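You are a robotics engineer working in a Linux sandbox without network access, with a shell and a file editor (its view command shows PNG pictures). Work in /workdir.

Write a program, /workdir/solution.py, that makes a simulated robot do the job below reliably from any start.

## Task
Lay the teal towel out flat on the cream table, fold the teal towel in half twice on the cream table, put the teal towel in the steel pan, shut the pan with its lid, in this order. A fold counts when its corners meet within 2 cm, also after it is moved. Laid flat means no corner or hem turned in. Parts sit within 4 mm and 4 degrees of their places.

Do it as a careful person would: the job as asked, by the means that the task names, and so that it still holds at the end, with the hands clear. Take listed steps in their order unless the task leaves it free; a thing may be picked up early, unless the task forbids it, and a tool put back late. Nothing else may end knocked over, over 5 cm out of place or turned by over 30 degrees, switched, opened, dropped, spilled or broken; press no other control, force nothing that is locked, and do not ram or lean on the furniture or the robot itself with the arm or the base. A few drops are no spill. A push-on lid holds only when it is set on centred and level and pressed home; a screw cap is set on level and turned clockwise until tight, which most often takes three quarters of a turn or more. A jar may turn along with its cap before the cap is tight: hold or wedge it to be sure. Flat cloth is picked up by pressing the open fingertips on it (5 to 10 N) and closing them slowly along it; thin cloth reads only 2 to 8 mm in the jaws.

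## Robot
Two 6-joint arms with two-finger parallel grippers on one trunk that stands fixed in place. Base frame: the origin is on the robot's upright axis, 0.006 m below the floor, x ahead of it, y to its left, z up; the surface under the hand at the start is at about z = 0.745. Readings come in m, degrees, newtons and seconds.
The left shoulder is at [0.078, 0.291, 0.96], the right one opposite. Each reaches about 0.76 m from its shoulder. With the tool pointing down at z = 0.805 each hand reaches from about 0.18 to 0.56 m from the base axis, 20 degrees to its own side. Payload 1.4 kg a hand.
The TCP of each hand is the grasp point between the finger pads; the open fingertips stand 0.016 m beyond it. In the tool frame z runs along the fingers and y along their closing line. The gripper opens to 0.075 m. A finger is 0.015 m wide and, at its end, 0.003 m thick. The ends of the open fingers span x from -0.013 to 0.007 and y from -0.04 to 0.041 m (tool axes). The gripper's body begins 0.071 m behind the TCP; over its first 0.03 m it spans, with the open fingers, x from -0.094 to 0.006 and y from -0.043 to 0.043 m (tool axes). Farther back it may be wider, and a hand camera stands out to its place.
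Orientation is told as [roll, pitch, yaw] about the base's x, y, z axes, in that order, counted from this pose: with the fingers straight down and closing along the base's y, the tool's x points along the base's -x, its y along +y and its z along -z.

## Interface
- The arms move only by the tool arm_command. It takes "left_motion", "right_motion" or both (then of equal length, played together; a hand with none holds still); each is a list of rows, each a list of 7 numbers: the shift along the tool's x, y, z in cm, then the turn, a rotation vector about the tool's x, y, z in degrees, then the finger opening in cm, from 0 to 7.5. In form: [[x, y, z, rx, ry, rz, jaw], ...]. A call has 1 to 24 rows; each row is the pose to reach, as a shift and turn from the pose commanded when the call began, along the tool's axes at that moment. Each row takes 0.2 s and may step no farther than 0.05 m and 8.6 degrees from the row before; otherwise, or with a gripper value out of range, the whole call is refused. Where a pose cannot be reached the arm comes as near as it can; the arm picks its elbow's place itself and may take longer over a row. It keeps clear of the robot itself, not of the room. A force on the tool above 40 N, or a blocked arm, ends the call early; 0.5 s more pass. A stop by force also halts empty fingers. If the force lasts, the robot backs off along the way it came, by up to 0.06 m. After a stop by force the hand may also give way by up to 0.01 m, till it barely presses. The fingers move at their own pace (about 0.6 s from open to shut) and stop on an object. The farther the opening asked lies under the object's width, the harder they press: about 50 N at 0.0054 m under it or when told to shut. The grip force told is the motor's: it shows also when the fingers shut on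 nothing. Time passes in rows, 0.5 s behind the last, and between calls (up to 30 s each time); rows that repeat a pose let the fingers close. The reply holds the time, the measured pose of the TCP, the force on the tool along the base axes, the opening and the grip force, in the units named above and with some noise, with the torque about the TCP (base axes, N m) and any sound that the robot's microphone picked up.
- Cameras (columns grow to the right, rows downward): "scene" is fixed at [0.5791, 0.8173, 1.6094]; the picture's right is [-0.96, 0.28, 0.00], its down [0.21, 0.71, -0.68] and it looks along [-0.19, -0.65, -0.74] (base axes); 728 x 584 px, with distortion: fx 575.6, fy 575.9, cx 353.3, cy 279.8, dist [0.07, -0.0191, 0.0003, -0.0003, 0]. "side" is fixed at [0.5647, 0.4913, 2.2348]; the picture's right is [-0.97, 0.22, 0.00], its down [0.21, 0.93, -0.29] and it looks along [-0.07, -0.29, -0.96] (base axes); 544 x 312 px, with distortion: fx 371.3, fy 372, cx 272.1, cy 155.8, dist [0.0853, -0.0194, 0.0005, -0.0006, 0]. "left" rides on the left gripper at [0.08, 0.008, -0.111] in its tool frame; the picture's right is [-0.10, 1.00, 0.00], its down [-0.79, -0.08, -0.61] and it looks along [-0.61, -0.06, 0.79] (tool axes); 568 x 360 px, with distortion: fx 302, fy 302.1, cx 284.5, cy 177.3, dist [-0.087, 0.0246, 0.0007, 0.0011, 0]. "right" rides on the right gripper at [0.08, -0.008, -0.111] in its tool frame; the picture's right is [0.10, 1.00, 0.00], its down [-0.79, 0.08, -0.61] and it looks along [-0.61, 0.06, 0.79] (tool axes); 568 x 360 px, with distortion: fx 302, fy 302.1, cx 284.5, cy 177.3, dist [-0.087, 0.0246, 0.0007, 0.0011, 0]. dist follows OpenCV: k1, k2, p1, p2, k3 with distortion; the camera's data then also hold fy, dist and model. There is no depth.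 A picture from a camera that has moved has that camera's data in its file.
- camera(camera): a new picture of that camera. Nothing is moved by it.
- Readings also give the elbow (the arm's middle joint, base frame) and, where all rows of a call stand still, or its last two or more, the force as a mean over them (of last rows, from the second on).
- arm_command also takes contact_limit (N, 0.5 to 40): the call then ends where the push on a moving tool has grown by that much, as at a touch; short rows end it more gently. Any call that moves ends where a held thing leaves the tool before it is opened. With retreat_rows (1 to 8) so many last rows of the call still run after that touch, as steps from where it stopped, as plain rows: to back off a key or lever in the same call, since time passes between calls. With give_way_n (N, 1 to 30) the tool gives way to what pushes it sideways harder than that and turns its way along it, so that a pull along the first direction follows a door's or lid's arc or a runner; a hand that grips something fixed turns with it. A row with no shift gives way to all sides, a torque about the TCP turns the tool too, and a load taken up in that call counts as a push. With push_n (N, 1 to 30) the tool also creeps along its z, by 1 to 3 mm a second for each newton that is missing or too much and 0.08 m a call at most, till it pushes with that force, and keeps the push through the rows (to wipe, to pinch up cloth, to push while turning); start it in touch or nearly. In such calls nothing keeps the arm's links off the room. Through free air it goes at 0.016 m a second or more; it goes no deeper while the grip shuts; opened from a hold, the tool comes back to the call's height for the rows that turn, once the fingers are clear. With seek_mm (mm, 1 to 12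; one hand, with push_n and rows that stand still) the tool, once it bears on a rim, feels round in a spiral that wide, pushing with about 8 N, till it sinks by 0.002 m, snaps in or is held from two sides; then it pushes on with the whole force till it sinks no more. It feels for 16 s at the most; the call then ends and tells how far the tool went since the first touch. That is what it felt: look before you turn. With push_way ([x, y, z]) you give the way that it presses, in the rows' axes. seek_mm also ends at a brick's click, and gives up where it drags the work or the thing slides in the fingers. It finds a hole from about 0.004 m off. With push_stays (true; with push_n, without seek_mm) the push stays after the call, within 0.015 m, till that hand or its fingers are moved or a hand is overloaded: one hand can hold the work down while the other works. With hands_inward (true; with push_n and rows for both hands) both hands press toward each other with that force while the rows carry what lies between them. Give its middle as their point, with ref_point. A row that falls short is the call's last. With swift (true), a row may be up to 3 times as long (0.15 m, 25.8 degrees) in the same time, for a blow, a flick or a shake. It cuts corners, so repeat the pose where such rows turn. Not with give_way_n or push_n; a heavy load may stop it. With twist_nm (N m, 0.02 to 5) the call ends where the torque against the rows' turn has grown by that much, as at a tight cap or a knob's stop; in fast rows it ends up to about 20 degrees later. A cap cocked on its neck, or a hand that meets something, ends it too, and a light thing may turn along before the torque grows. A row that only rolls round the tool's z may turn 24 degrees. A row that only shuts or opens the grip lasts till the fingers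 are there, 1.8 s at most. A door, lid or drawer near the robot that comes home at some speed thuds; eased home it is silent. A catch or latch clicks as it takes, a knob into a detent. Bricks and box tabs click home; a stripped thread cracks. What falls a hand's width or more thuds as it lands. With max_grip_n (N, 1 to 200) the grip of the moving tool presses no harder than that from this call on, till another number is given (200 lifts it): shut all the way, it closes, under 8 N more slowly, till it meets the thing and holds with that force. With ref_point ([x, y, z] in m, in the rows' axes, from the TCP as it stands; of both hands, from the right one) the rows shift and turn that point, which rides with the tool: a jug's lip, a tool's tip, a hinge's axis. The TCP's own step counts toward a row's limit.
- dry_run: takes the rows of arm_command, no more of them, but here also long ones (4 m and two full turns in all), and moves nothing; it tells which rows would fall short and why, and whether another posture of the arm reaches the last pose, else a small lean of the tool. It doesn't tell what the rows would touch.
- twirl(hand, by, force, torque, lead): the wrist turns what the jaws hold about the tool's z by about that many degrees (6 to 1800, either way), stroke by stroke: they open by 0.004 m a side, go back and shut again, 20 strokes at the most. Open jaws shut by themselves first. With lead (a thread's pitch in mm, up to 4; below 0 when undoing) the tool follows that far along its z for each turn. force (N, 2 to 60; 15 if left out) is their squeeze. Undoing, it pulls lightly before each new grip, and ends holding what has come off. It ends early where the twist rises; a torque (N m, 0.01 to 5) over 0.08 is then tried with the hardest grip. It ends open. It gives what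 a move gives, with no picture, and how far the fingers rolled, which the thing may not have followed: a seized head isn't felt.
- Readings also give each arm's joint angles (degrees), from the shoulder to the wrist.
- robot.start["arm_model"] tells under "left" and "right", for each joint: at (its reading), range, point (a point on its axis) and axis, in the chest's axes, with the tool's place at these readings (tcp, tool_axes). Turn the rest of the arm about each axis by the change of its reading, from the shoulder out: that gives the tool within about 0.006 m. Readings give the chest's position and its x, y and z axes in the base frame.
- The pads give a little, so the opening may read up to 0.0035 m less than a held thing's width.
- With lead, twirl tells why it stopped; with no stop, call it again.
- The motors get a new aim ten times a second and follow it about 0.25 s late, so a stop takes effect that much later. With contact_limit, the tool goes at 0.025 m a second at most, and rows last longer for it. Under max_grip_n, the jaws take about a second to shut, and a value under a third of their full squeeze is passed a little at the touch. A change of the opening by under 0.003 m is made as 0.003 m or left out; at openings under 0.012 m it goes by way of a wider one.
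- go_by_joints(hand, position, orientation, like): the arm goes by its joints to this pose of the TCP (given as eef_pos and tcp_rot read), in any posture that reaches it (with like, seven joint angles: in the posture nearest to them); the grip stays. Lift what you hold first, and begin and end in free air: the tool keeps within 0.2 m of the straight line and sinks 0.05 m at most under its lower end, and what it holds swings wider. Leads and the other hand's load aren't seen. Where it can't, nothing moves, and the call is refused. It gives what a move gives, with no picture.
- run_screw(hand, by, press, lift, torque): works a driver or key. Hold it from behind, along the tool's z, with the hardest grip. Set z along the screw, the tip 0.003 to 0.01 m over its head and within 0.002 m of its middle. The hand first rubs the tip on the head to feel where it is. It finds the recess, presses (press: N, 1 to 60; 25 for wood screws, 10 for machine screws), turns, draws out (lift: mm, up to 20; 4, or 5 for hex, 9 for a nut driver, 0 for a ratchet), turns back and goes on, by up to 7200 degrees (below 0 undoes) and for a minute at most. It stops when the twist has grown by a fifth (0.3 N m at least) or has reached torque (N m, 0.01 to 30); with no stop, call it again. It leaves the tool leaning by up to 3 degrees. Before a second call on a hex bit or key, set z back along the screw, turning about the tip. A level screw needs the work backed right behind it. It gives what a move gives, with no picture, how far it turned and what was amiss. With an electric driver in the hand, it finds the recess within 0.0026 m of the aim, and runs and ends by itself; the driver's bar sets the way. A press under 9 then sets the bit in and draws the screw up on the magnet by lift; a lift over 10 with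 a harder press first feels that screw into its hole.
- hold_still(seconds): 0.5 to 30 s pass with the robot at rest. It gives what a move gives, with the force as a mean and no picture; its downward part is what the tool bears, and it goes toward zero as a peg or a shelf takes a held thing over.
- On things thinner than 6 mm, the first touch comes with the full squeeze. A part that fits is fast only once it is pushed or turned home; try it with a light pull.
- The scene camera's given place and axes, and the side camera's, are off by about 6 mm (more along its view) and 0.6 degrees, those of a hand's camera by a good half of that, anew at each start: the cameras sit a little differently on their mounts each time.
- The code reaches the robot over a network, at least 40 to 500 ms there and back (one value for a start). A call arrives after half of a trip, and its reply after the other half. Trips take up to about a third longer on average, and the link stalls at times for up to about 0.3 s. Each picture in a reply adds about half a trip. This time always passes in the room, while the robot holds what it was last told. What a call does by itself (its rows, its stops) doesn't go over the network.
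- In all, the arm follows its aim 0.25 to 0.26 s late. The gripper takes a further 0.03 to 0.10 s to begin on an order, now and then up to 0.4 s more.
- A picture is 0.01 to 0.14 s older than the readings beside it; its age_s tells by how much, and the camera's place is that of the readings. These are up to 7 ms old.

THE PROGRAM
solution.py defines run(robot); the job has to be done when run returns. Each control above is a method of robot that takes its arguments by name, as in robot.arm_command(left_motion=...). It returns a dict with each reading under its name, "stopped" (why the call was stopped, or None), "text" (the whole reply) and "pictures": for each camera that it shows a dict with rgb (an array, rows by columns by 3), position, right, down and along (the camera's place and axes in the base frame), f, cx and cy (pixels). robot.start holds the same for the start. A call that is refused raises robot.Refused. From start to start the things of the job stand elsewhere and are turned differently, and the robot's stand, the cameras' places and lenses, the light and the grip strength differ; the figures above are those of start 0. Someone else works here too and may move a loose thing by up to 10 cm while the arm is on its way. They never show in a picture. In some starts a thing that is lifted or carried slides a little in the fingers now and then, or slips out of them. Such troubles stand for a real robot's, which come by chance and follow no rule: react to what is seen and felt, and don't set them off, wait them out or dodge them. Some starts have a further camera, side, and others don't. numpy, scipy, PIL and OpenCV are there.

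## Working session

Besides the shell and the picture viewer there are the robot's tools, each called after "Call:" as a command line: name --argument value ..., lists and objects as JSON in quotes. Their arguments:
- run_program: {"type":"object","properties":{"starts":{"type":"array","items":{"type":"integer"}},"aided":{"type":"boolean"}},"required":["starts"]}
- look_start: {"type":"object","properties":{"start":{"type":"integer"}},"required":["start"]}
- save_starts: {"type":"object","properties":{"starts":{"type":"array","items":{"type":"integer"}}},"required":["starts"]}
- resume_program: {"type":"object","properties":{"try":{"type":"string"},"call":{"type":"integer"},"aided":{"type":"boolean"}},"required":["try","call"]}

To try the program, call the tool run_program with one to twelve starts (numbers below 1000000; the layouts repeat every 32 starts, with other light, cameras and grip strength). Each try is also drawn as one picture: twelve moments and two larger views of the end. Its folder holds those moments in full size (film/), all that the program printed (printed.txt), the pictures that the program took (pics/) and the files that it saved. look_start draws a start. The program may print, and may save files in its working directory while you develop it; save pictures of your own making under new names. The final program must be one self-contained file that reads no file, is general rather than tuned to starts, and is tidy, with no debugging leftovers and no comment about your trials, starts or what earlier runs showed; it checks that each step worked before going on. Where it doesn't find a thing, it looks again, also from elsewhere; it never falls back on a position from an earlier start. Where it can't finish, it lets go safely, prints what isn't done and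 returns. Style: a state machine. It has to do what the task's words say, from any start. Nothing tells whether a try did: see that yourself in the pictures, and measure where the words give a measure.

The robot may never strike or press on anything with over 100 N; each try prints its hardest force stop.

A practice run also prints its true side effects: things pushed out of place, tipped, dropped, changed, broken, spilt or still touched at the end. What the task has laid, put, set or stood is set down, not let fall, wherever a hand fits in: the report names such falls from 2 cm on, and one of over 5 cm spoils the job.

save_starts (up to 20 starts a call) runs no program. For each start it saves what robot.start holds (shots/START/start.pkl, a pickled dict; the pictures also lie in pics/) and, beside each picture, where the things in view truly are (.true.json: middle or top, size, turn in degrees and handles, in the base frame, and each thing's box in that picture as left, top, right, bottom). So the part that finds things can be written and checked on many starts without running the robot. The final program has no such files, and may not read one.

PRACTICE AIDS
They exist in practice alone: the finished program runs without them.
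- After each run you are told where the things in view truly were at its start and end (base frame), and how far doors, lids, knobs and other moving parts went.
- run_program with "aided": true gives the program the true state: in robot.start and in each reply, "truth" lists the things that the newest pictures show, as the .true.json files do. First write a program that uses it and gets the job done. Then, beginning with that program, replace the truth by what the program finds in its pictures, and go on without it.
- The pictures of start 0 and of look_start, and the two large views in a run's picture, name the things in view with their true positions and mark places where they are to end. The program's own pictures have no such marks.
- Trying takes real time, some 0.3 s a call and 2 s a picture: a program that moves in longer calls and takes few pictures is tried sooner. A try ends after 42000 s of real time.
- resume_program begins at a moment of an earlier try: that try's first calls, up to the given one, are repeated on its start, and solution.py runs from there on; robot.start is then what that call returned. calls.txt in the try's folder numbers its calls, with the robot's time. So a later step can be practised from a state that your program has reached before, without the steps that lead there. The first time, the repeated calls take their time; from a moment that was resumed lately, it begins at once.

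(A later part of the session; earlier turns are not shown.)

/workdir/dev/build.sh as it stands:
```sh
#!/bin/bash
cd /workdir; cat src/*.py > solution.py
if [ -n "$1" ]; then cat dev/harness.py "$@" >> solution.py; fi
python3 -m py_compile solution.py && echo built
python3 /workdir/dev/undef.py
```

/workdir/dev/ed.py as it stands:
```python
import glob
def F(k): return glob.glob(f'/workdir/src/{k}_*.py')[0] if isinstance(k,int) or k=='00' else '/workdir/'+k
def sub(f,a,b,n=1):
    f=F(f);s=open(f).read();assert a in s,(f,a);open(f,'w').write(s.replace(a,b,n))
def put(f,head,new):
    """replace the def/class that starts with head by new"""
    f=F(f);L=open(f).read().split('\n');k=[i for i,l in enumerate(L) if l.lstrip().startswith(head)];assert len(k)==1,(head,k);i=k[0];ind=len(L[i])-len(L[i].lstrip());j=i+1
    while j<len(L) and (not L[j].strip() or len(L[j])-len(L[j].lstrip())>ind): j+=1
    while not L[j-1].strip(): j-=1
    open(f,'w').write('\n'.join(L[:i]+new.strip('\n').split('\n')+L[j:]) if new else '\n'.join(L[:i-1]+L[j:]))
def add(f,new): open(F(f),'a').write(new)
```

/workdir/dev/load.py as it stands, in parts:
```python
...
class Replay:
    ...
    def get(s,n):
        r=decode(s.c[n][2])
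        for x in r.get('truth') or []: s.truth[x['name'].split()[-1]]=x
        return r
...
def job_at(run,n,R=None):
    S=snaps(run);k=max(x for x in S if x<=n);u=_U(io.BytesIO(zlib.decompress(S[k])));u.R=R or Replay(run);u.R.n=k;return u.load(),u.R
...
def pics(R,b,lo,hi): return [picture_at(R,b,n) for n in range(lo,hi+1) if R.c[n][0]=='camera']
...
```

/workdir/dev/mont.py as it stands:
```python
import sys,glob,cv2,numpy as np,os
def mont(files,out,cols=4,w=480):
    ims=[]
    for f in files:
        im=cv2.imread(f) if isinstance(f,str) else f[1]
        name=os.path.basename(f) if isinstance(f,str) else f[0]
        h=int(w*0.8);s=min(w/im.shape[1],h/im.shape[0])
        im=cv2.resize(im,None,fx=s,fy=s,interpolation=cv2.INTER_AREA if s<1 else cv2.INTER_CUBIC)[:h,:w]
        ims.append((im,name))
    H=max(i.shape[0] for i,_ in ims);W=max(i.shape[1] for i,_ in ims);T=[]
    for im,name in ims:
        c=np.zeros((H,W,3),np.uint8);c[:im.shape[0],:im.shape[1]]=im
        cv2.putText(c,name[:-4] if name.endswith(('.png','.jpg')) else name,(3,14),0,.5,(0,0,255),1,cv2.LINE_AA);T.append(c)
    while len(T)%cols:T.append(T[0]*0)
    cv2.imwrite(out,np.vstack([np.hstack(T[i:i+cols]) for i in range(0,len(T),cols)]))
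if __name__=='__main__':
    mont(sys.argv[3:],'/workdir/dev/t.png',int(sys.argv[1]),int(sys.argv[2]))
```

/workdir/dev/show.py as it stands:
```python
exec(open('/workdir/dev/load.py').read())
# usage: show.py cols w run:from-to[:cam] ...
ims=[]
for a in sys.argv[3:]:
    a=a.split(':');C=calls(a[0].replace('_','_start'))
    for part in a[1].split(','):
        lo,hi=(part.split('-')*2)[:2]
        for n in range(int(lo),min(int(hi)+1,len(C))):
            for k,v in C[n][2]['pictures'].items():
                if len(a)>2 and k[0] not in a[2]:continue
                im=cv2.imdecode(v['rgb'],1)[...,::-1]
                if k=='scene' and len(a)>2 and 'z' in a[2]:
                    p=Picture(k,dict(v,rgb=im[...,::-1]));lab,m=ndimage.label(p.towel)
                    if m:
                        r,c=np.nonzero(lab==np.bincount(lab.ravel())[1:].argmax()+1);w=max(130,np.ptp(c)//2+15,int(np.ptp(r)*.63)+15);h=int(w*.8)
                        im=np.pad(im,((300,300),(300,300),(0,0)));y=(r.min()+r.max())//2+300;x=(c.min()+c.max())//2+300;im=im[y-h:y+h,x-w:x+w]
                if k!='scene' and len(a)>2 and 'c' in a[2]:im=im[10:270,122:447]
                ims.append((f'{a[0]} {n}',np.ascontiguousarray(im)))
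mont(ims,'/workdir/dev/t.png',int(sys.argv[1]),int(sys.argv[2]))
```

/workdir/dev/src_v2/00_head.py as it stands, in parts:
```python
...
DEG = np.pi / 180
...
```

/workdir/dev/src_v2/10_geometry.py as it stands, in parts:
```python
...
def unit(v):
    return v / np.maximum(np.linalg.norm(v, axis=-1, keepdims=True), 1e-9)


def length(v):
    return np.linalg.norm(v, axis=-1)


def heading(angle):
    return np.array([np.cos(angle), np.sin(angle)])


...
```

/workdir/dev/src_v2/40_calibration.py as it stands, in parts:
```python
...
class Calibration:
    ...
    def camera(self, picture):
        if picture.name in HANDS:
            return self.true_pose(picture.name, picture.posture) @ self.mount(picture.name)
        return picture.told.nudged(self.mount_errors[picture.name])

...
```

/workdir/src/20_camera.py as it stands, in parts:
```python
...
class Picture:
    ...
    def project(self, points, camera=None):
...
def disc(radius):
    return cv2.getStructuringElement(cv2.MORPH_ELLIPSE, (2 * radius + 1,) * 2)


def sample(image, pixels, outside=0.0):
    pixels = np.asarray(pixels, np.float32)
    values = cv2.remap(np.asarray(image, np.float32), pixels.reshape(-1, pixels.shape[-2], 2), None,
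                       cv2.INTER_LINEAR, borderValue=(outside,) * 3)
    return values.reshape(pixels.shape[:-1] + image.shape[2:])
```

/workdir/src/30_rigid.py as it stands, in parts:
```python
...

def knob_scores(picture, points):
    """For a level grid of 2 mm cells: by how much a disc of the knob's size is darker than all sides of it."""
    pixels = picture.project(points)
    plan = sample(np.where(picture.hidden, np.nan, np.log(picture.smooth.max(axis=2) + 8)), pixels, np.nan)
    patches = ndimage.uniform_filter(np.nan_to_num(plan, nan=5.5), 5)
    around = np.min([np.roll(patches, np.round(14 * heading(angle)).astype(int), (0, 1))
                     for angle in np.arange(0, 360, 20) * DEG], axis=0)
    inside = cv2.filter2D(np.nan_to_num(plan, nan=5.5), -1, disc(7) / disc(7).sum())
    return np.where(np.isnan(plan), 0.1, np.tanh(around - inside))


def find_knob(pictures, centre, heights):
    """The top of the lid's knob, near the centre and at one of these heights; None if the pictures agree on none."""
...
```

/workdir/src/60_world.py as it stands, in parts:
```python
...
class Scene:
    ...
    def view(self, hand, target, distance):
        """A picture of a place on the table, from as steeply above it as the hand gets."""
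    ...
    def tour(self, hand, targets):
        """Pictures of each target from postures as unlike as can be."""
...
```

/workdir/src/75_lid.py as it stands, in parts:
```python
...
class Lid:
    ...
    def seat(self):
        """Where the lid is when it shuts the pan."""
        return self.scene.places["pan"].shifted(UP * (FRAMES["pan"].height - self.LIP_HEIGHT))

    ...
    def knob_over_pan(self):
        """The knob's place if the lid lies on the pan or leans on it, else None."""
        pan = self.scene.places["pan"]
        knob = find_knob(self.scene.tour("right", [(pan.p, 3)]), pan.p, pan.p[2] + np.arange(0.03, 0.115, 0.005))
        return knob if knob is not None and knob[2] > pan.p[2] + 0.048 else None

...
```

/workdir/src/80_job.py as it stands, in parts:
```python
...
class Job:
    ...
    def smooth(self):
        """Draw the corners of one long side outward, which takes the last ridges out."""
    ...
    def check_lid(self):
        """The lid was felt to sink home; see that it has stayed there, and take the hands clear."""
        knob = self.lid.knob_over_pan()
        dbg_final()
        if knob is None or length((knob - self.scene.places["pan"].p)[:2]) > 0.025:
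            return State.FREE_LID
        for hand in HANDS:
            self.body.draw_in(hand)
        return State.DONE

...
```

```bash
cd /workdir && cat src/50_body.py src/70_cloth.py
```

```text
# ---------------------------------------------------------------- moving the arms

class StepFailed(Exception):
    """A step didn't work; the state machine looks again and retries."""


# The joints after the swing, for an arm that is drawn in and looks ahead.
WATCHING = np.array([-35, 115, 62, 0, 0]) * DEG


def tool_axes(yaw, lean=0.0, tilt=0.0):
    """Fingers down and closing across the heading yaw; lean points them ahead, tilt to the left."""
    return turn(UP * yaw) @ turn([tilt, 0.0, 0.0]) @ turn([0.0, -lean, 0.0]) @ TOOL_DOWN


def rest_posture(hand, swing):
    """The arm drawn in, its hand high, swung outward by that angle."""
    return np.array([SIDE[hand] * swing, -8 * DEG, 102 * DEG, 80 * DEG, 0.0, 0.0])


def tip_pose(point, axes):
    """The pose that has the middle of the fingertips at the point."""
    return Pose(np.asarray(point, float) - axes @ TIP, axes)


def arms_gap(postures):
    return ball_gap(*(arm_balls(hand, postures[hand]) for hand in HANDS))


class Body:
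    """The robot's controls, in true poses: the calibration is applied both ways."""

    ROW_SHIFT, ROW_TURN, ROWS_A_CALL = 0.047, 8.2 * DEG, 24
    LAG_SHIFT, LAG_TURN = 0.004, 0.6 * DEG
    EMPTY = 0.0012

    def __init__(self, robot):
        self.robot = robot
        self.readings = robot.start
        self.aim = {hand: self.read_pose(hand) for hand in HANDS}
        self.jaw = {hand: min(self.opening(hand), JAW_OPEN) for hand in HANDS}
        self.rest_joints = {hand: list(robot.start[hand + "_joint angles"]) for hand in HANDS}
        self.lenses = {name: Picture(name, robot.start["pictures"][name]) for name in HANDS + ("scene",)}
        self.calibration = Calibration({hand: self.aim[hand].inverse() @ self.lenses[hand].told for hand in HANDS})

    def read_pose(self, hand):
        spin = Rotation.from_euler("xyz", self.readings[hand + "_tcp_rot"], degrees=True).as_matrix()
        return Pose(np.array(self.readings[hand + "_eef_pos"], float), spin @ TOOL_DOWN)

    def opening(self, hand):
        return float(self.readings[hand + "_opening"])

    def holds(self, hand):
        return self.jaw[hand] < self.EMPTY < self.opening(hand)

    def pose(self, hand):
        return self.calibration.true_pose(hand, posture_for(hand, self.read_pose(hand)))

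    def tip(self, hand):
        return self.pose(hand).to_base(TIP)

    def yaw(self, hand):
        """The yaw that the hand would have if it were stood upright."""
        axes = self.aimed_pose(hand).axes
        lean = np.cross(axes[:, 2], -UP)
        return bearing(-turn(unit(lean) * np.arccos(np.clip(-axes[2, 2], -1, 1))) @ axes[:, 0])

    def posture(self, hand):
        return posture_for(hand, self.pose(hand))

    def aimed_pose(self, hand):
        return self.calibration.true_pose(hand, posture_for(hand, self.aim[hand]))

    def aimed_posture(self, hand):
        return posture_for(hand, self.aimed_pose(hand))

    def reaches(self, hand, pose, margin=3 * DEG):
        """Within the joints' ranges and clear of the robot's trunk and of the arm's own links."""
        posture = self.calibration.read_posture(hand, pose)
        if slack(posture) < margin:
            return False
        balls = arm_balls(hand, posture + self.calibration.joint_errors[hand])
        own, upper = balls[:len(HAND_BALLS)], balls[len(HAND_BALLS):len(HAND_BALLS) + 6]
        return min(box_gap(own[:, :3], own[:, 3], DECK), box_gap(balls[:, :3], balls[:, 3], MAST),
                   ball_gap(own, upper)) > 0.012

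    def has_room(self, hand, pose):
        """Clear of the other arm, unless that one is free to make way."""
        other = OTHER[hand]
        return not self.holds(other) or arms_gap({hand: posture_for(hand, pose), other: self.aimed_posture(other)}) > 0.02

    def reaching_pose(self, hand, point, axes):
        """The fingertips at the point, the hand tipped away from its shoulder no more than it needs to get there."""
        hinge = unit(np.cross(point - SHOULDER[hand], UP))
        for angle in sorted(np.arange(-39, 106, 3) * DEG, key=abs):
            pose = tip_pose(point, turn(angle * hinge) @ axes)
            if self.reaches(hand, pose):
                return pose
        raise StepFailed("a place is out of reach")

    def as_read(self, hand, pose):
        """What to ask of the robot for a true pose."""
        posture = self.calibration.read_posture(hand, pose)
        if slack(np.r_[posture[:5], 0.0]) < 0:
            posture = self.calibration.read_posture(hand, self.reaching_pose(hand, pose.to_base(TIP), pose.axes))
        return forward(hand, np.clip(posture, POSTURE_LOW, POSTURE_HIGH))[0]

    def look(self, name):
        picture = Picture(name, self.robot.camera(camera=name)["pictures"][name])
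        if name in HANDS:
            picture.posture = posture_for(name, picture.told @ self.calibration.mounts[name].inverse())
        picture.camera = self.calibration.camera(picture)
        for hand in HANDS:
            if hand != name:
                picture.hide_balls(arm_balls(hand, self.posture(hand)))
            picture.hide_fingers(self.pose(hand), self.opening(hand))
        for box in (DECK, MAST):
            picture.hide_hull(box_corners(box, 12))
        return picture

    def move(self, paths, speed=1.0, **options):
        """As play, for paths that end in free air, where the readings show what the aim truly is."""
        done = self.play(paths, speed, **options)
        for hand in paths:
            read, aim = self.read_pose(hand), self.aim[hand]
            shift, twist = aim.p - read.p, turn_vector(read.axes.T @ aim.axes)
            self.aim[hand] = Pose(read.p + unit(shift) * min(length(shift), self.LAG_SHIFT),
                                  read.axes @ turn(unit(twist) * min(length(twist), self.LAG_TURN)))
        return done

    def play(self, paths, speed=1.0, **options):
        """Go through lists of (pose, jaw) for each hand; None keeps either. False if stopped on the way."""
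        rows = {hand: [(self.aim[hand], self.jaw[hand])] for hand in paths}
        for leg in zip(*paths.values()):
            ends, count = {}, 1
            for hand, (pose, jaw) in zip(paths, leg):
                start, start_jaw = rows[hand][-1]
                end = start if pose is None else self.as_read(hand, pose)
                ends[hand] = (start, end, start_jaw, start_jaw if jaw is None else jaw)
                count = max(count, int(np.ceil(length(end.p - start.p) / (self.ROW_SHIFT * speed))),
                            int(np.ceil(length(turn_vector(start.axes.T @ end.axes)) / (self.ROW_TURN * speed ** 0.5))))
            for hand, (start, end, start_jaw, end_jaw) in ends.items():
                rows[hand] += [(start.towards(end, share), start_jaw + share * (end_jaw - start_jaw))
                               for share in np.arange(1, count + 1) / count]
        total = len(next(iter(rows.values())))
        return all(self.send({hand: rows[hand][first:first + self.ROWS_A_CALL] for hand in rows}, options)
                   for first in range(1, total, self.ROWS_A_CALL))

    def send(self, rows, options):
        motions = {}
        for hand in rows:
            back = self.aim[hand].inverse()
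            motions[hand + "_motion"] = [
                np.r_[100 * (back @ pose).p, turn_vector((back @ pose).axes) / DEG, np.clip(100 * jaw, 0, 7.5)].tolist()
                for pose, jaw in rows[hand]]
        try:
            self.readings = self.robot.arm_command(**motions, **options)
        except self.robot.Refused as refusal:
            raise StepFailed(f"a move was refused: {refusal}") from refusal
        stopped = self.readings["stopped"] or "out of reach" in self.readings["text"]
        for hand in rows:
            if stopped:
                self.take_up_aim(hand, [(self.aim[hand], self.jaw[hand])] + rows[hand])
            else:
                self.aim[hand], self.jaw[hand] = rows[hand][-1]
        return not stopped

    def take_up_aim(self, hand, rows):
        """After a stop the aim lies on the rows' line, as far along as the tool got."""
        read = self.read_pose(hand)
        passed = [(a.towards(b, share), jaw) for (a, _), (b, jaw) in zip(rows, rows[1:]) for share in np.linspace(0, 1, 21)]
        pose, self.jaw[hand] = min(
            passed, key=lambda row: length(row[0].p - read.p) + 0.05 * np.linalg.norm(row[0].axes - read.axes))
        self.aim[hand] = read if "measured" in self.readings["text"] or length(pose.p - read.p) > 0.008 else pose

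    def sink(self, hand, pose, jaw, heights=(0.03, 0.018, 0.008, 0.0), **options):
        """Come down to a pose step by step, each step making up for what the last one missed sideways."""
        offset = np.zeros(3)
        for index, height in enumerate(heights):
            if not self.play({hand: [(pose.shifted(offset + UP * height), jaw)]}, 0.25 if index else 0.7, **options):
                raise StepFailed("a hand was held up on its way down")
            offset = np.clip(offset + 0.8 * at_height(pose.p - self.pose(hand).p, 0.0), -0.012, 0.012)

    def wait(self, seconds):
        self.readings = self.robot.hold_still(seconds=seconds)

    def route(self, goals):
        """Postures on the way to these, joint by joint; None if the robot would be in its own way."""
        now = {hand: self.aimed_posture(hand) for hand in HANDS}
        count = max(1, int(np.ceil(max(np.abs(goals[hand] - now[hand]).max() for hand in goals) / (14 * DEG))))
        steps = [{hand: now[hand] + share * (goals[hand] - now[hand]) for hand in goals}
                 for share in np.arange(1, count + 1) / count]
        return steps if all(arms_gap({**now, **step}) > min(0.01, arms_gap(now) - 0.002) for step in steps) else None

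    def travel(self, goals, jaw=None, speed=1.0):
        """Go through free air to a posture for each hand, and make sure of getting there."""
        steps = self.route(goals)
        if steps is None:
            for hand in itertools.filterfalse(self.holds, HANDS):
                self.follow(self.route({hand: rest_posture(hand, 10 * DEG)}) or [], None, speed)
            steps = self.route(goals)
        if steps is None or not self.follow(steps, jaw, speed):
            raise StepFailed("an arm was held up on its way")
        for _ in range(3):
            astray = [hand for hand in goals if length(self.pose(hand).p - forward(hand, goals[hand])[0].p) > 0.012]
            if not astray:
                return
            self.follow([{hand: goals[hand] for hand in astray}], jaw, speed)
        raise StepFailed("a hand didn't reach its place")

    def go_to(self, hand, pose, jaw=None):
        self.travel({hand: posture_for(hand, self.reaching_pose(hand, pose.to_base(TIP), pose.axes))}, jaw)

    def draw_in(self, hand):
        """Bring an empty hand to rest, if need be by the robot's own way."""
        posture = rest_posture(hand, 15 * DEG)
        try:
            self.travel({hand: posture}, JAW_OPEN)
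        except StepFailed:
            pose = forward(hand, posture)[0]
            with suppress(self.robot.Refused):
                self.readings = self.robot.go_by_joints(
                    hand=hand, position=pose.p.tolist(), like=self.rest_joints[hand],
                    orientation=Rotation.from_matrix(pose.axes @ TOOL_DOWN).as_euler("xyz", degrees=True).tolist())
                self.aim[hand] = self.read_pose(hand)

    def follow(self, steps, jaw, speed):
        paths = {}
        for hand in steps[0] if steps else ():
            floor = min(self.aimed_pose(hand).p[2], forward(hand, steps[-1][hand])[0].p[2])
            poses = [forward(hand, step[hand])[0] for step in steps]
            paths[hand] = [(pose.shifted(UP * max(0.0, floor - pose.p[2])), jaw) for pose in poses]
        return not paths or self.move(paths, speed)


# ---------------------------------------------------------------- handling cloth

def finger_pose(point, axes, out, jaw):
    """The pose that has the tip of the finger on the side out at the point."""
    return tip_pose(point, axes).shifted(-axes[:, 1] * np.sign(axes[:2, 1] @ out) * (jaw / 2 + 0.003))


@dataclass
class EndGrip:
    """A grip across the end of a folded towel. The left hand takes left ends, the right hand right ends."""
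    hand: str
    lean: float

    TILT, DEPTH, FROM_CORNER = 28, 0.032, 0.048

    def axes(self, out_angle, tilt):
        """For an end that points that way; tilt (degrees) points the fingers into the towel."""
        return tool_axes(out_angle - SIDE[self.hand] * np.pi / 2, self.lean, -SIDE[self.hand] * tilt * DEG)

    def closing(self, edge, out, z):
        """The poses in which the fingers begin and finish closing."""
        return [finger_pose(at_height(edge + out * beyond, z), self.axes(bearing(out), self.TILT), out, jaw)
                for beyond, jaw in ((0.012, JAW_OPEN), (-self.DEPTH, 0.0))]


class Hands:
    """Pinching, carrying and letting go of cloth."""

    PINCH_JAW, HOVER, SQUEEZE = 0.045, 0.09, 40
    FIRM, THICK = 0.0022, 0.0068

    def __init__(self, body, scene):
        self.body, self.scene = body, scene
        self.corner_yaw = dict.fromkeys(HANDS, np.pi)  # each hand's yaw, from the way in which its corner points

    def fits(self, hand, pose, jaw):
        return (all(self.body.reaches(hand, pose.shifted(UP * rise)) for rise in (-0.015, 0.04))
                and self.scene.gap_to_things(pose, jaw) > 0.006)

    def grip_pose(self, hand, spot, yaw, freedom=90):
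        """A pose with both fingertips on the spot, as near to that yaw, or else to its opposite, as can be."""
        point = at_height(spot, self.scene.floor(spot))
        options = itertools.product((0, 180), range(-freedom, freedom + 1, 15), range(-32, 41, 4))
        for flip, swerve, lean in sorted(options, key=lambda o: 0.1 * o[0] + abs(o[1]) + 2.5 * abs(o[2])):
            pose = tip_pose(point, tool_axes(yaw + (flip + swerve) * DEG, lean * DEG))
            if self.fits(hand, pose, self.PINCH_JAW) and all(
                    self.body.has_room(hand, pose.shifted(-back * pose.axes[:, 2])) for back in (0, self.HOVER)):
                return pose
        raise StepFailed("a part of the towel is out of reach")

    def gets_at(self, hand, spot):
        point, yaw = at_height(spot, self.scene.floor(spot)), bearing(spot - SHOULDER[hand][:2])
        return any(self.fits(hand, tip_pose(point, tool_axes(yaw, lean * DEG)), self.PINCH_JAW) for lean in range(-32, 41, 8))

    def hover(self, hand, grip, height=CLOTH):
        """Bring the open hand over a grip, and see the towel from there."""
        spot = grip.to_base(TIP)
        self.body.go_to(hand, grip.shifted(-self.HOVER * grip.axes[:, 2]), JAW_OPEN)
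        return Outline([self.body.look(hand)], spot[2] + height - CLOTH / 2, spot, 0.3)

    def press(self, hand, grip, jaw, slide=np.zeros(3), force=8):
        """Press the open fingertips on the table, shut them slowly, and rise a little."""
        body = self.body
        push = {"push_n": force, "push_way": (-grip.axes[2]).tolist(), "max_grip_n": self.SQUEEZE}
        body.go_to(hand, grip.shifted(UP * 0.04), jaw)
        body.sink(hand, grip, jaw, (0.025, 0.016, 0.008, 0.0))
        body.play({hand: [(None, jaw)] * 4}, **push)
        start = body.aimed_pose(hand)
        rows = [(start.shifted(share * slide), (1 - share) * jaw) for share in np.arange(1, 9) / 8]
        for _ in range(3):
            if body.play({hand: rows}, **push):
                break
            rows = [(None, body.opening(hand) / 2), (None, 0.0), (None, 0.0)]
        self.ease_off(hand, grip.p[2] + slide[2] + 0.025)
        return body.opening(hand) > self.FIRM

    def ease_off(self, hand, z):
        """Rise from a press, which has moved the aim down by an unknown way."""
        body = self.body
        goal = Pose(at_height(body.pose(hand).p, z), body.aimed_pose(hand).axes)
        body.aim[hand] = Pose(at_height(body.aim[hand].p, body.read_pose(hand).p[2] - 0.015), body.aim[hand].axes)
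        for _ in range(3):
            body.move({hand: [(goal, 0.0)]}, 0.4)
            if body.pose(hand).p[2] > z - 0.008:
                break

    def carrying_pose(self, hand, point, yaw):
        """As near to that yaw as the wrist turns, and higher than the point if a thing is in the way."""
        radial = bearing(point - SHOULDER[hand])
        axes = tool_axes(radial + np.clip(wrap(yaw - radial), -100 * DEG, 100 * DEG))
        for rise in np.arange(0, 0.1, 0.01):
            pose = self.body.reaching_pose(hand, point + UP * rise, axes)
            if self.scene.gap_to_things(pose, 0.05) > 0.008:
                break
        return pose

    def carry(self, ways, speed=0.7, yaws=None):
        """Take the fingertips through points, turning each hand to its yaw by the end."""
        body, paths = self.body, {}
        for hand, way in ways.items():
            points = refined(np.vstack([body.aimed_pose(hand).to_base(TIP), way]))
            radial = bearing(points[[0, -1]] - SHOULDER[hand])
            ends = np.array([body.yaw(hand), body.yaw(hand) if yaws is None else yaws[hand]])
            turning = np.linspace(*(radial + wrap(ends - radial)), len(points) + 1)[1:]
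            paths[hand] = [self.carrying_pose(hand, point, yaw) for point, yaw in zip(points, turning)]
        self.guide(paths, speed)

    def carry_end(self, grip, steps, speed):
        """Take a gripped end through steps of (place, height, way in which the end points, tilt in degrees)."""
        rows = refined(np.array([np.r_[xy, self.scene.table_z + height, angle, tilt] for xy, height, angle, tilt in steps]))
        self.guide({grip.hand: [self.body.reaching_pose(grip.hand, row[:3], grip.axes(*row[3:])) for row in rows]}, speed)

    def guide(self, paths, speed):
        """Go through poses without losing what is held."""
        held = [hand for hand in HANDS if self.body.holds(hand)]
        done = self.body.move({hand: [(pose, None) for pose in paths[hand]] for hand in paths}, speed)
        if not all(self.body.holds(hand) for hand in held):
            raise StepFailed("something slipped out of the fingers")
        if not done:
            raise StepFailed("an arm was held up")

    def tighten(self, most):
        """Part the hands until the towel between them holds them back; gives the span that keeps it just taut."""
        body = self.body
        while True:
            aimed = body.aimed_pose("left").to_base(TIP) - body.aimed_pose("right").to_base(TIP)
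            span = length(body.tip("left") - body.tip("right"))
            if length(aimed) > min(most, span + 0.02):
                return span + 0.008
            parted = body.play({hand: [(body.aimed_pose(hand).shifted(SIDE[hand] * 0.007 * unit(aimed)), None)] for hand in HANDS})
            if not parted or not all(map(body.holds, HANDS)):
                raise StepFailed("the towel slipped")

    def let_go(self, aways, jaw=0.05):
        """Open these hands and take each away by its shift."""
        body = self.body
        body.move({hand: [(None, jaw / 2), (None, jaw), (body.aimed_pose(hand).shifted(away / 3), jaw)]
                   for hand, away in aways.items()}, 0.4)
        self.carry({hand: [body.tip(hand) + away * 2 / 3] for hand, away in aways.items()})

    def put_down(self, strokes, first_jaw=0.0, last_jaw=PINCH_JAW):
        """Lower the fingertips onto the cloth, open them there while each hand makes its stroke, and rise."""
        body, paths = self.body, {}
        for hand, stroke in strokes.items():
            pose = body.aimed_pose(hand)
            sunk = self.scene.floor(body.tip(hand)) - 0.003 - pose.to_base(TIP)[2]
            paths[hand] = [(pose, None)]
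            for share in np.linspace(0, 1, 7):
                step, jaw = pose.shifted(at_height(share * stroke, sunk)), np.interp(share, (0, 0.7), (first_jaw, last_jaw))
                paths[hand].append((step if self.scene.gap_to_things(step, jaw) > 0.003 else paths[hand][-1][0], jaw))
        body.play(paths, 0.4)
        body.move({hand: [(path[-1][0].shifted(UP * rise), None) for rise in (0.02, 0.1)] for hand, path in paths.items()}, 0.6)

    def pinch_spot(self, hand, spot):
        grip = self.grip_pose(hand, spot, bearing(spot - SHOULDER[hand][:2]))
        self.hover(hand, grip)
        if not self.press(hand, grip, self.PINCH_JAW):
            raise StepFailed("the fingers didn't get hold of the towel")

    def pinch_tip(self, hand, tip, out):
        """Pinch a corner that sticks out, looking again from just above it; gives the corner as last seen."""
        for inset, twist in ((0.04, 0), (0.047, 0), (0.04, 45), (0.045, 90)):
            for _ in range(3):
                seen = tip
                tip, out = self.hover(hand, self.grip_pose(hand, tip - out * inset, bearing(-out))).tip(out, tip)
                if length(tip - seen) < 0.02:
                    break
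            if self.press(hand, self.grip_pose(hand, tip - out * inset, bearing(-out) + twist * DEG), self.PINCH_JAW):
                self.corner_yaw[hand] = self.body.yaw(hand) - bearing(out)
                return tip, out
        raise StepFailed("the fingers didn't get hold of a corner")

    def pinch_lone_tip(self, hand, tip, out):
        """As pinch_tip; if other layers come with the corner, draw it out from under them and pinch it anew."""
        tip, out = self.pinch_tip(hand, tip, out)
        if self.body.opening(hand) > self.THICK:
            self.put_down({hand: 0.03 * out}, 0.03)
            tip, out = self.hover(hand, self.grip_pose(hand, tip - 0.02 * out, bearing(-out))).tip(out, tip)
            self.smooth({hand: tip - 0.014 * out}, {hand: 0.05 * out})
            self.pinch_tip(hand, tip + 0.03 * out, out)

    def pinch_middle(self, hand, near, far):
        """Pinch the hem halfway between two corners."""
        along = unit(far - near)
        out = SIDE[hand] * leftward(along)
        for inset in (0.017, 0.022):
            outline = self.hover(hand, self.grip_pose(hand, (near + far) / 2 - inset * out, bearing(-out), 0))
            near, far = outline.corner(out - along, near), outline.corner(out + along, far)
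            spot = outline.edge(out, (near + far) / 2) - inset * out
            if self.press(hand, self.grip_pose(hand, spot, bearing(-out), 0), self.PINCH_JAW):
                return
        raise StepFailed("the fingers didn't get hold of a hem")

    def smooth(self, spots, strokes):
        """Set the fingertips on these spots of the towel and draw them along."""
        for hand, spot in spots.items():
            grip = self.grip_pose(hand, spot, bearing(spot - SHOULDER[hand][:2]))
            self.body.go_to(hand, grip.shifted(UP * 0.04), 0.01)
        self.put_down(strokes, 0.01, 0.01)

    def take_end(self, grip, corner, out, layers):
        """Close the fingers across an end near its open corner, one under all layers and one on top."""
        inward = SIDE[grip.hand] * leftward(out)
        spot = corner + inward * grip.FROM_CORNER
        upright = tip_pose(at_height(spot, self.scene.table_z), grip.axes(bearing(out), 0))
        outline = self.hover(grip.hand, upright, layers * CLOTH)
        corner = outline.corner(out - inward, corner)
        edge = outline.edge(out, corner + inward * grip.FROM_CORNER)
        start, end = grip.closing(edge, out, self.scene.table_z)
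        if not self.press(grip.hand, start, JAW_OPEN, end.p - start.p, 6):
            raise StepFailed("the fingers didn't get hold of the towel's end")
        return corner, edge
```

```bash
cd /workdir && cat src/35_outline.py; cat dev/job.py dev/harness.py; cat dev/var.py | head -50
```

```text
# ---------------------------------------------------------------- finding the towel

CLOTH = 0.005


class Outline:
    """Where the towel covers a level plane, as some pictures show it."""

    CELL = 0.002

    def __init__(self, pictures, z, centre, reach, whole=False):
        self.grid = plan_grid(centre, 0, reach, self.CELL)
        teal = bare = np.zeros(self.grid.shape[:2], bool)
        for picture in pictures:
            pixels = picture.project(at_height(self.grid, z))
            covered = sample(picture.towel, pixels) > 0.5
            teal = teal | covered
            bare = bare | (~covered & (sample(cv2.dilate(picture.hidden, disc(4)), pixels, 1.0) == 0))
        teal &= ~bare
        labels, _ = ndimage.label(cv2.dilate(teal.astype(np.uint8), disc(3)))
        sizes = np.bincount(labels[teal], minlength=labels.max() + 1)
        self.mask = teal & (sizes[labels] >= max(60, sizes.max() * whole))
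        self.cells = self.grid[self.mask]
        self.rim = self.grid[self.mask & ndimage.binary_dilation(bare & ~ndimage.binary_fill_holes(self.mask))]
        self.cut_off = self.grid[self.mask & ndimage.binary_dilation(~teal & ~bare, iterations=2)]
        self.area = len(self.cells) * self.CELL ** 2
        if len(self.rim) < 10:
            raise StepFailed("the towel wasn't seen")

    def around(self, point, radius):
        return self.cells[length(self.cells - point[:2]) < radius]

    def corner(self, out, near=None, radius=0.06):
        """The point that sticks out farthest that way."""
        cells = self.cells if near is None else self.around(near, radius)
        if len(cells) < 40:
            raise StepFailed("the towel isn't where it was expected")
        reach = cells @ unit(out)
        return cells[reach > reach.max() - 0.003].mean(axis=0) + 0.002 * unit(out)

    def tip(self, out, near=None, radius=0.07):
        """A corner, and the way in which it points."""
        for _ in range(2):
            near, radius = self.corner(out, near, radius), 0.045
            out = unit(near - self.around(near, radius).mean(axis=0))
        return near, out

    def angle_at(self, corner, radius=0.04):
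        return 2 * len(self.around(corner, radius)) * (self.CELL / radius) ** 2

    def edge(self, out, near):
        """Where the towel ends, going that way through a point."""
        aside, ahead = ((self.cells - near) @ np.column_stack([leftward(out), out])).T
        ahead = ahead[(np.abs(aside) < 0.01) & (np.abs(ahead) < 0.06)]
        if len(ahead) < 20:
            raise StepFailed("the towel isn't where it was expected")
        return near + out * np.sort(ahead)[-5]


class Shape:
    """An outline taken as a rectangle. Its corners go by (1 far or -1 near, 1 left or -1 right)."""

    def __init__(self, outline, yaw):
        self.outline = outline
        centre, size, angle = cv2.minAreaRect((1000 * outline.cells).astype(np.float32))
        self.centre, self.size = np.array(centre) / 1000, np.sort(size) / 1000
        self.yaw = yaw + wrap((angle + 90 * (size[0] > size[1])) * DEG - yaw, np.pi)
        self.across, self.along = heading(self.yaw), leftward(heading(self.yaw))
        self.corners = {(i, j): outline.corner(i * self.across + j * self.along)
                        for i, j in ((1, 1), (-1, 1), (-1, -1), (1, -1))}
        self.angles = {key: outline.angle_at(corner) for key, corner in self.corners.items()}
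        ring = np.array(list(self.corners.values()))
        following = np.roll(ring, -1, axis=0)
        self.widths, self.lengths = length(following - ring).reshape(2, 2).T
        self.raggedness = np.percentile(segment_distance(outline.rim[:, None], ring, following).min(axis=1), 99)

    def is_neat(self, folds):
        """Whether this is the towel lying flat, after so many folds. Only the far corners are then its own."""
        widths, lengths, area = (((0.278, 0.32), (0.425, 0.475), 0.124), ((0.115, 0.165), (0.42, 0.475), 0.06),
                                 ((0.115, 0.175), (0.19, 0.25), 0.029))[folds]
        own = [angle for (side, _), angle in self.angles.items() if side == 1 or not folds]
        return (widths[0] < min(self.widths) and self.size[0] < widths[1] and self.outline.area > area
                and lengths[0] < min(self.lengths) and self.size[1] < lengths[1]
                and max(own) < 122 * DEG and self.raggedness < (0.025 if folds else 0.018))

    def open_hem(self):
        """The long side (1 far, -1 near) that lies best spread out, with both its corners free; None if neither."""
        def flaw(side):
            span = length(self.corners[side, 1] - self.corners[side, -1])
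            return max(abs(span - 0.44) / 0.05, *(abs(self.angles[side, j] - 88 * DEG) / (35 * DEG) for j in (1, -1)))

        side = min((-1, 1), key=lambda side: flaw(side) + 0.15 * side)
        return side if flaw(side) < 1 and self.outline.area > 0.085 else None


def hem_contrast(picture, z, start, end):
    """How clearly a hem that lies on other cloth shows, roughly along this line."""
    cloth = np.where(cv2.erode(picture.towel, disc(2)) > 0, picture.grey, np.float32(np.nan))
    share, across = np.linspace(0, 1, 50)[:, None, None], leftward(unit(end - start))
    best = 0.0
    for slant in np.arange(-0.03, 0.031, 0.002):
        aside = np.arange(-0.04, 0.04, 0.001)[:, None] + slant * (share - 0.5)
        strip = sample(cloth, picture.project(at_height(start + share * (end - start) + aside * across, z)), np.nan)
        dips = np.nan_to_num(np.clip(strip[:, :-6] + strip[:, 6:] - 2 * strip[:, 3:-3], -0.25, 0.25))
        best = max(best, dips.mean(axis=0).max())
    return best

# ======== job harness
import io as _io
JOB=None
def dbg(*a): print('    ',ROBOT.n,*[np.round(x,4).tolist() if isinstance(x,(np.ndarray,float)) else x for x in a])
def mm(v): return np.round(np.asarray(v,float)*1000).astype(int).tolist()
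def true_corners(): return np.array(TRUTH['towel']['own_corners']) if 'towel' in TRUTH else np.zeros((4,3))
def truth_line():
    if 'towel' not in TRUTH: return ''
    c=true_corners()-UP*JOB.scene.table_z;d=length(c[:,None,:2]-c[None,:,:2])
    if d.max()<.08: JOB.z4=c[:,2];k=np.argsort(c[:,2]);return f"GAP {d.max()*1000:.0f} {mm(c[k]-np.r_[c[:,:2].mean(0),0])} at {mm(c[:,:2].mean(0))}"
    if max(d[1,2],d[0,3])<.06: return f"gaps {mm((c[1]-c[2])*np.sign(c[1,2]-c[2,2]))} {mm((c[0]-c[3])*np.sign(c[0,2]-c[3,2]))} at {mm(c[[1,0]])}"
    return f"open {TRUTH['towel']['lies_open']} {mm(c)}"
def err(name,place):
    if name not in TRUTH: return f"{name} {mm(place.p)} {place.yaw/DEG:.1f}"
    T=TRUTH[name];c=np.array(T.get('centre') or T['top']);h={'lid':.02,'pan':.03,'table':0}[name]
    return f"{name} err {mm(place.to_base([0,0,h])-c)} {wrap(place.yaw/DEG-T['yaw']-90*(name=='table'),180):.1f}"
def dbg_lid(tag,place,share,guess): dbg(tag,err('lid',place),f"tilt {np.arccos(min(1,place.axes[2,2]))/DEG:.1f}/{TRUTH.get('lid',{}).get('tilt')} share {share:.2f} z {mm(place.p[2]-JOB.scene.table_z)} guess",err('lid',guess))
def dbg_shape(s): dbg('shape',mm(s.centre),f'yaw {s.yaw/DEG:.0f} area {s.outline.area:.3f}','size',mm(s.size),'w',mm(s.widths),'l',mm(s.lengths),'ang',[round(a/DEG) for a in s.angles.values()],'rag',mm(s.raggedness),'|',truth_line())
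def dbg_end(tag,angle):
    if 'towel' not in TRUTH: return dbg(tag,JOB.body.opening('right'))
    ROBOT.camera(camera='right');c=true_corners()-UP*JOB.scene.table_z
    if tag=='up': JOB.order=np.argsort(JOB.z4)
    c=c[getattr(JOB,'order',np.arange(4))];w=heading(angle);d=c[:,:2]-c[:,:2].mean(0)
    dbg(tag,f"o{JOB.body.opening('right')*1000:.1f} GAP {length(d[:,None]-d).max()*1000:.0f}",mm(np.c_[d@leftward(w),-d@w,c[:,2]]))
def dbg_final():
    if 'lid' in TRUTH: L,P=TRUTH['lid'],TRUTH['pan'];dbg('LID',mm(np.array(L['centre'])-P['centre']),wrap(L['yaw']-P['yaw'],180),'tilt',L['tilt'],truth_line())
class _P(_pk.Pickler):
    def persistent_id(s,o):
        if o is ROBOT: return 'ROBOT'
        if isinstance(o,type) and globals().get(o.__name__) is o and o.__module__==Job.__module__: return o.__name__
class _U(_pk.Unpickler):
    def persistent_load(s,k): return globals()[k]
def snapshot(job):
    import zlib
    for p in job.body.lenses.values(): p.rgb=p.hidden=None
    f=_io.BytesIO();o=job.shape and job.shape.outline
    if o: keep=o.grid,o.mask;o.grid=o.mask=None
    _P(f).dump(job)
    if o: o.grid,o.mask=keep
    with open('snaps.pkl','ab') as g: _pk.dump((ROBOT.n,zlib.compress(f.getvalue())),g)
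def _wrap(name):
    fn=getattr(Job,name)
    def go(self):
        if name in globals().get('STOP_AT',()) or ROBOT.t>globals().get('MAX_T',1500): print(ROBOT.n,'stop at',name);snapshot(self);return State.DONE
        snapshot(self);print(ROBOT.n,f't{ROBOT.t:.0f}',name.upper(),[round(self.body.opening(h)*1000,1) for h in HANDS if self.body.jaw[h]<.002] or '')
        try: nxt=fn(self)
        except StepFailed as e:
            print('   FAILED at',ROBOT.n,' < '.join(f'{f.name}:{f.lineno}' for f in _tb.extract_tb(e.__traceback__)[:0:-1]));raise
        if 'after' in globals(): nxt=after(self,name,nxt)
        if name=='calibrate': dbg(*[err(n,p) for n,p in self.scene.places.items()],err('table',self.scene.table))
        if name=='clear_site': dbg('site',mm(self.site.p[:2]),round(self.site.yaw/DEG),'lid gap',mm(outside(self.site,TOWEL_HALF,border(self.scene.places['lid'].p,self.scene.places['lid'].yaw,OUTER_HALF)).min()))
        if name in('grab','take_tail','take_flap','take_hem') and 'towel' in TRUTH:
            ROBOT.camera(camera='scene');dbg('held',*[(h[0],int(length(true_corners()-self.body.tip(h)).argmin()),mm(length(true_corners()-self.body.tip(h)).min())) for h in HANDS if self.body.holds(h)])
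        return nxt
    setattr(Job,name,go)
_loc=Scene.locate
def _locate(self,name,pictures):
    old=self.places[name];ok=_loc(self,name,pictures);share=refine_place(pictures,name,self.places[name],(2,))[1];moved=length(old.p-self.places[name].p)
    if not ok or share<.7 or moved>.008 or pictures[0].name!='scene': dbg('locate',pictures[0].name,ok,f'{share:.2f} moved',mm(moved),err(name,self.places[name]))
    return ok
Scene.locate=_locate
@logged
def run(robot):
    global JOB
    for s in State:
        if hasattr(Job,s.name.lower()): _wrap(s.name.lower())
    if 'SNAP' in globals():
        import zlib
        JOB=_U(_io.BytesIO(zlib.decompress(SNAP))).load();JOB.body.wait(.5)
        if 'tweak' in globals(): tweak(JOB)
    else: JOB=Job(robot)
    JOB.run()

def dbg_rel(tag,v,seat):
    if 'lid' not in TRUTH: return dbg(tag,v)
    ROBOT.camera(camera='right');L,P=TRUTH['lid'],TRUTH['pan'];d=np.array(L['centre'])-P['centre']
    dbg(tag,v,f"{mm(d@seat.axes)} {wrap(L['yaw']-P['yaw'],180):.0f} t{L['tilt']}")


# ======== development harness (not part of the final program)
import pickle as _pk, sys as _sys, time as _time, traceback as _tb
np.set_printoptions(precision=3, suppress=True, linewidth=220)
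TRUTH = {}
class Logged:
    def __init__(s, robot):
        s.r = robot; s.start = robot.start; s.Refused = robot.Refused; s.n = 0; s.t = 0
        s.f = open('calls.pkl', 'wb'); s.keep('start', {}, robot.start)
    def keep(s, name, kw, r):
        for x in r.get('truth') or []: TRUTH[x['name'].split()[-1]] = x
        s.t = r.get('t', s.t)
        c = dict(r); c['pictures'] = {k: dict(v, rgb=cv2.imencode('.png', v['rgb'])[1]) for k, v in r.get('pictures', {}).items()}
        _pk.dump((name, kw, c), s.f); s.f.flush()
        if r.get('stopped') and 'as was asked' not in r['stopped'] and not ('push_n' in kw and 'left the tool' in r['stopped']): print('   STOP', s.n, r['stopped'].split(';')[0][11:100])
        for k in r:
            if any(w in k for w in ('sound', 'short', 'heard', 'note')): print('   NOTE', s.n, k, r[k])
    def __getattr__(s, name):
        def call(**kw):
            s.n += 1; r = getattr(s.r, name)(**kw); s.keep(name, kw, r); return r
        return call
def logged(fn):
    def go(robot):
        global ROBOT
        out = _sys.stdout; _sys.stdout = open('log.txt', 'w', buffering=1); t0 = _time.time()
        try:
            ROBOT = Logged(robot); fn(ROBOT)
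        except Exception:
            _tb.print_exc(file=_sys.stdout); out.write(_tb.format_exc()[-300:])
        finally:
            print('real', round(_time.time() - t0), 'cpu', round(_time.process_time())); _sys.stdout = out
    return go
MAX_T=2500;STOP_AT=('recover',)
def tweak(j): j.failures=[];j.lid.held=None
def after(job,name,nxt):
    if name=='check_lid' and job.visits[State.CHECK_LID]<4:
        k=job.visits[State.CHECK_LID]
        if k>1:
            c=np.array(TRUTH['lid']['centre'])+UP*.015;b=job.body;g=b.reaching_pose('right',c-.018*UP,tool_axes(0));b.go_to('right',g.shifted(.1*UP),JAW_OPEN);job.lid.grasp('right',g)
            d=job.scene.places['pan'].axes[:,0];d=d*np.sign(d[1])*[0,0,.05,.13][k]
            job.hands.carry({'right':[b.tip('right')+UP*.025,b.tip('right')+d+UP*.025,b.tip('right')+d+UP*.01]},.3);job.lid.release('right');ROBOT.camera(camera='right');dbg_final()
        return State.FREE_LID
    return nxt
```

```bash
cd /workdir && cat > dev/t30.py <<'E'
exec(open('/workdir/dev/load.py').read())
run='045_start10'
job,R=job_at(run,0);b=job.body
sets=[(46,50),(52,58),(115,120),(133,138),(199,204),(217,222),(279,284),(286,290)]
out=[]
for lo,hi in sets:
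    P=pics(R,b,lo,hi);T=R.truth['lid']
    out.append((P,dict(T),job.scene.places['pan']))
    print(lo,len(P),T['centre'],T['tilt'],T.get('handles'),[np.round(unit(p.camera.p-T['centre']),2).tolist() for p in P])
pickle.dump(out,open('/workdir/dev/knobs.pkl','wb'))
E
python3 dev/t30.py; python3 dev/show.py 6 300 045_10:46-58 045_10:115-138:r 045_10:199-222:r 045_10:279-290
```

```text
Traceback (most recent call last):
  File "/workdir/dev/t30.py", line 3, in <module>
    job,R=job_at(run,0);b=job.body
          ~~~~~~^^^^^^^
  File "<string>", line 46, in job_at
ValueError: max() iterable argument is empty
```

View /workdir/dev/t.png

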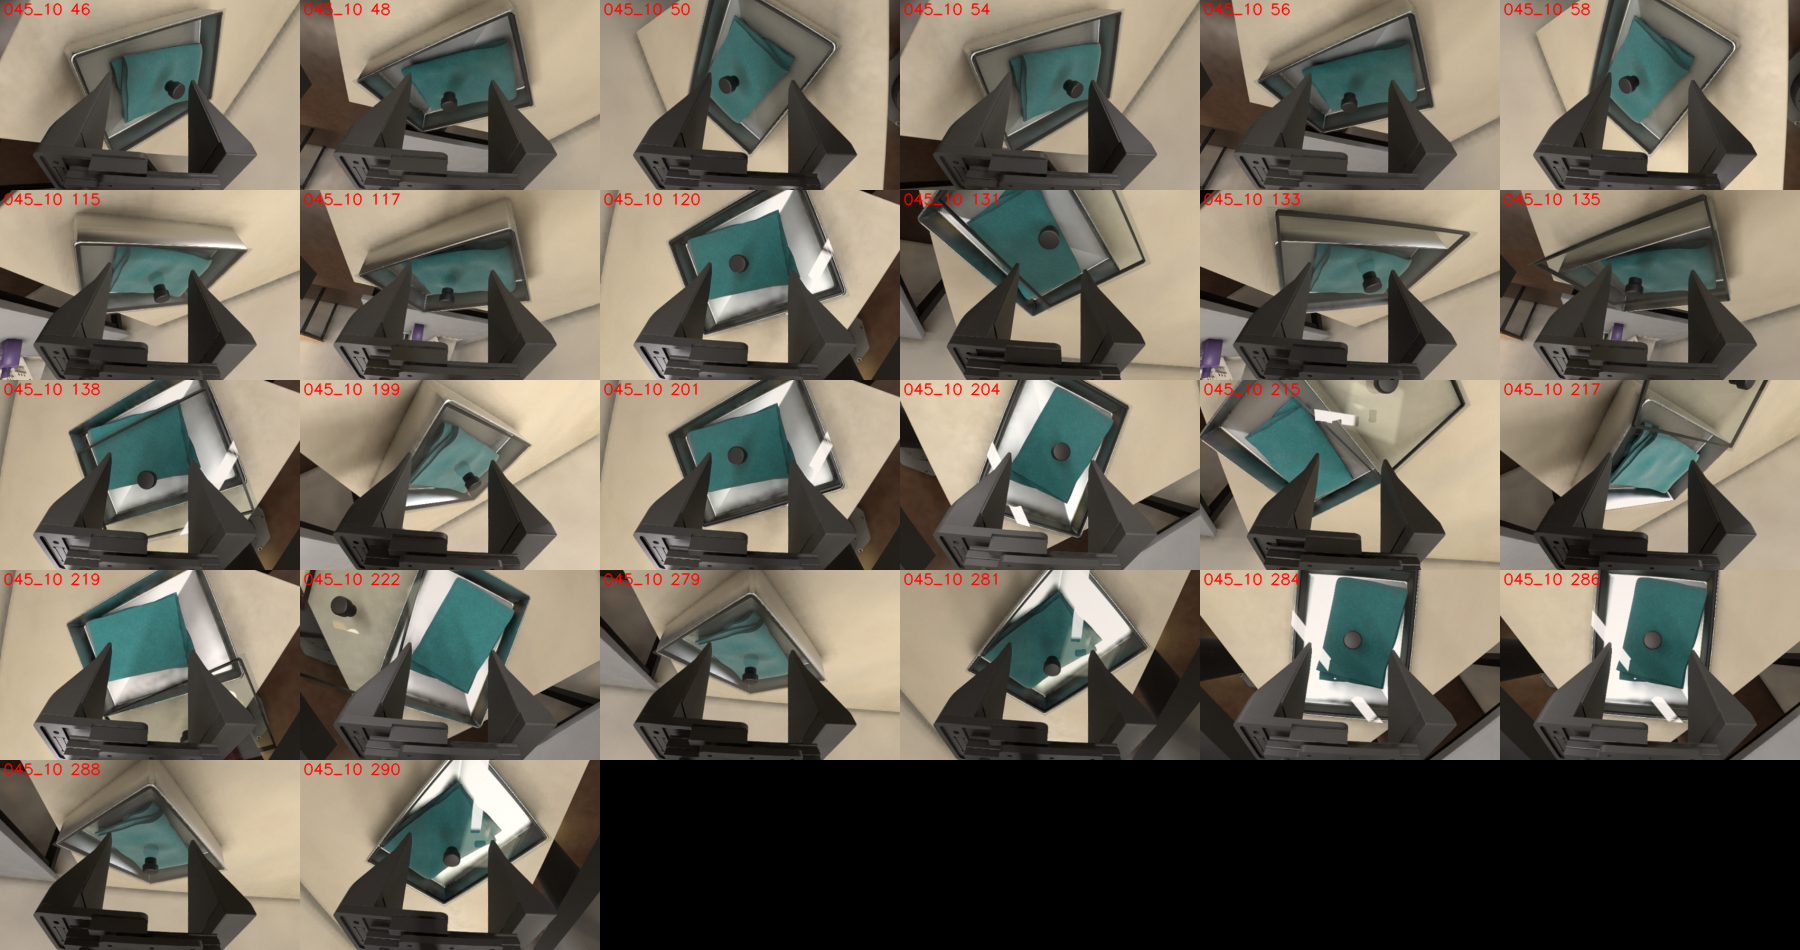

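```bash
cd /workdir && python3 - <<'E'
exec(open('/workdir/dev/ed.py').read())
put(30,'def knob_scores','''
def knob_scores(picture, points):
    """For a level grid of 2 mm cells: by how much a disc of the knob's size is darker and greyer than all sides of it."""
    vividness = np.log(picture.smooth.max(axis=2) + 8) + np.clip(picture.tealness, 0, 1)
    plan = sample(np.where(picture.hidden, np.nan, vividness), picture.project(points), np.nan)
    patches = ndimage.uniform_filter(np.nan_to_num(plan, nan=5.5), 5)
    around = np.min([np.roll(patches, np.round(14 * heading(angle)).astype(int), (0, 1))
                     for angle in np.arange(0, 360, 20) * DEG], axis=0)
    inside = cv2.filter2D(np.nan_to_num(plan, nan=5.5), -1, disc(7) / disc(7).sum())
    return np.where(np.isnan(plan), 0.1, np.tanh(np.maximum(around - inside, 0)))
''')
E
cat > dev/t30.py <<'E'
exec(open('/workdir/dev/load.py').read())
run='045_start10'
job,R=job_at(run,50);b=job.body
dbg=print
sets=[(46,50),(52,58),(115,120),(131,138),(199,204),(215,222),(279,284),(286,290),(201,204),(281,284)]
out=[]
for lo,hi in sets:
    P=pics(R,b,lo,hi);T=R.truth['lid'];pan=job.scene.places['pan']
    k=find_knob(P,pan.p,pan.p[2] + np.arange(0.03, 0.115, 0.005))
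    print(lo,len(P),T['centre'],T['tilt'],None if k is None else (k-T['centre'])*1000)
E
python3 dev/t30.py
```

```text
knob 0.36893972754478455 [ 0.451 -0.371  0.822]
46 3 [0.452, -0.367, 0.816] 0 [-0.816 -4.303  6.486]
knob 0.3403407633304596 [ 0.451 -0.371  0.822]
52 3 [0.452, -0.367, 0.816] 0 [-0.816 -4.303  6.486]
knob 0.39052614569664 [ 0.449 -0.371  0.817]
115 3 [0.451, -0.368, 0.816] 0 [-1.816 -3.303  1.486]
knob 0.47818464040756226 [ 0.421 -0.337  0.822]
131 4 [0.421, -0.331, 0.821] 3 [ 0.184 -6.303  1.486]
knob 0.4844580590724945 [ 0.449 -0.375  0.832]
199 3 [0.45, -0.37, 0.816] 0 [-0.816 -5.303 16.486]
knob 0.3135760426521301 [ 0.305 -0.231  0.797]
215 4 [0.304, -0.23, 0.794] 17 [ 1.184 -1.303  3.486]
knob 0.4577077329158783 [ 0.447 -0.371  0.817]
279 3 [0.449, -0.369, 0.816] 0 [-1.816 -2.303  1.486]
knob 0.4345038831233978 [ 0.447 -0.371  0.817]
286 3 [0.449, -0.369, 0.816] 0 [-1.816 -2.303  1.486]
knob 0.7266870737075806 [ 0.449 -0.375  0.832]
201 2 [0.45, -0.37, 0.816] 0 [-0.816 -5.303 16.486]
knob 0.6396036148071289 [ 0.451 -0.375  0.822]
281 2 [0.449, -0.369, 0.816] 0 [ 2.184 -6.303  6.486]
```

```bash
cd /workdir && python3 - <<'E'
exec(open('/workdir/dev/ed.py').read())
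sub(75,'''        knob = find_knob(self.scene.tour("right", [(pan.p, 3)]), pan.p, pan.p[2] + np.arange(0.03, 0.115, 0.005))
''','''        pictures = self.scene.tour("right", [(self.seat().p, 3)]) + [self.scene.view("right", pan.p, 0.45)]
        knob = find_knob(pictures, pan.p, pan.p[2] + np.arange(0.03, 0.115, 0.005))
''')
sub(80,'if knob is None or length((knob','if knob is not None and length((knob')
E
echo "MAX_T=1600" > dev/var.py; dev/build.sh dev/var.py dev/job.py
```

```text
built
undefined set() set() unused set()
```

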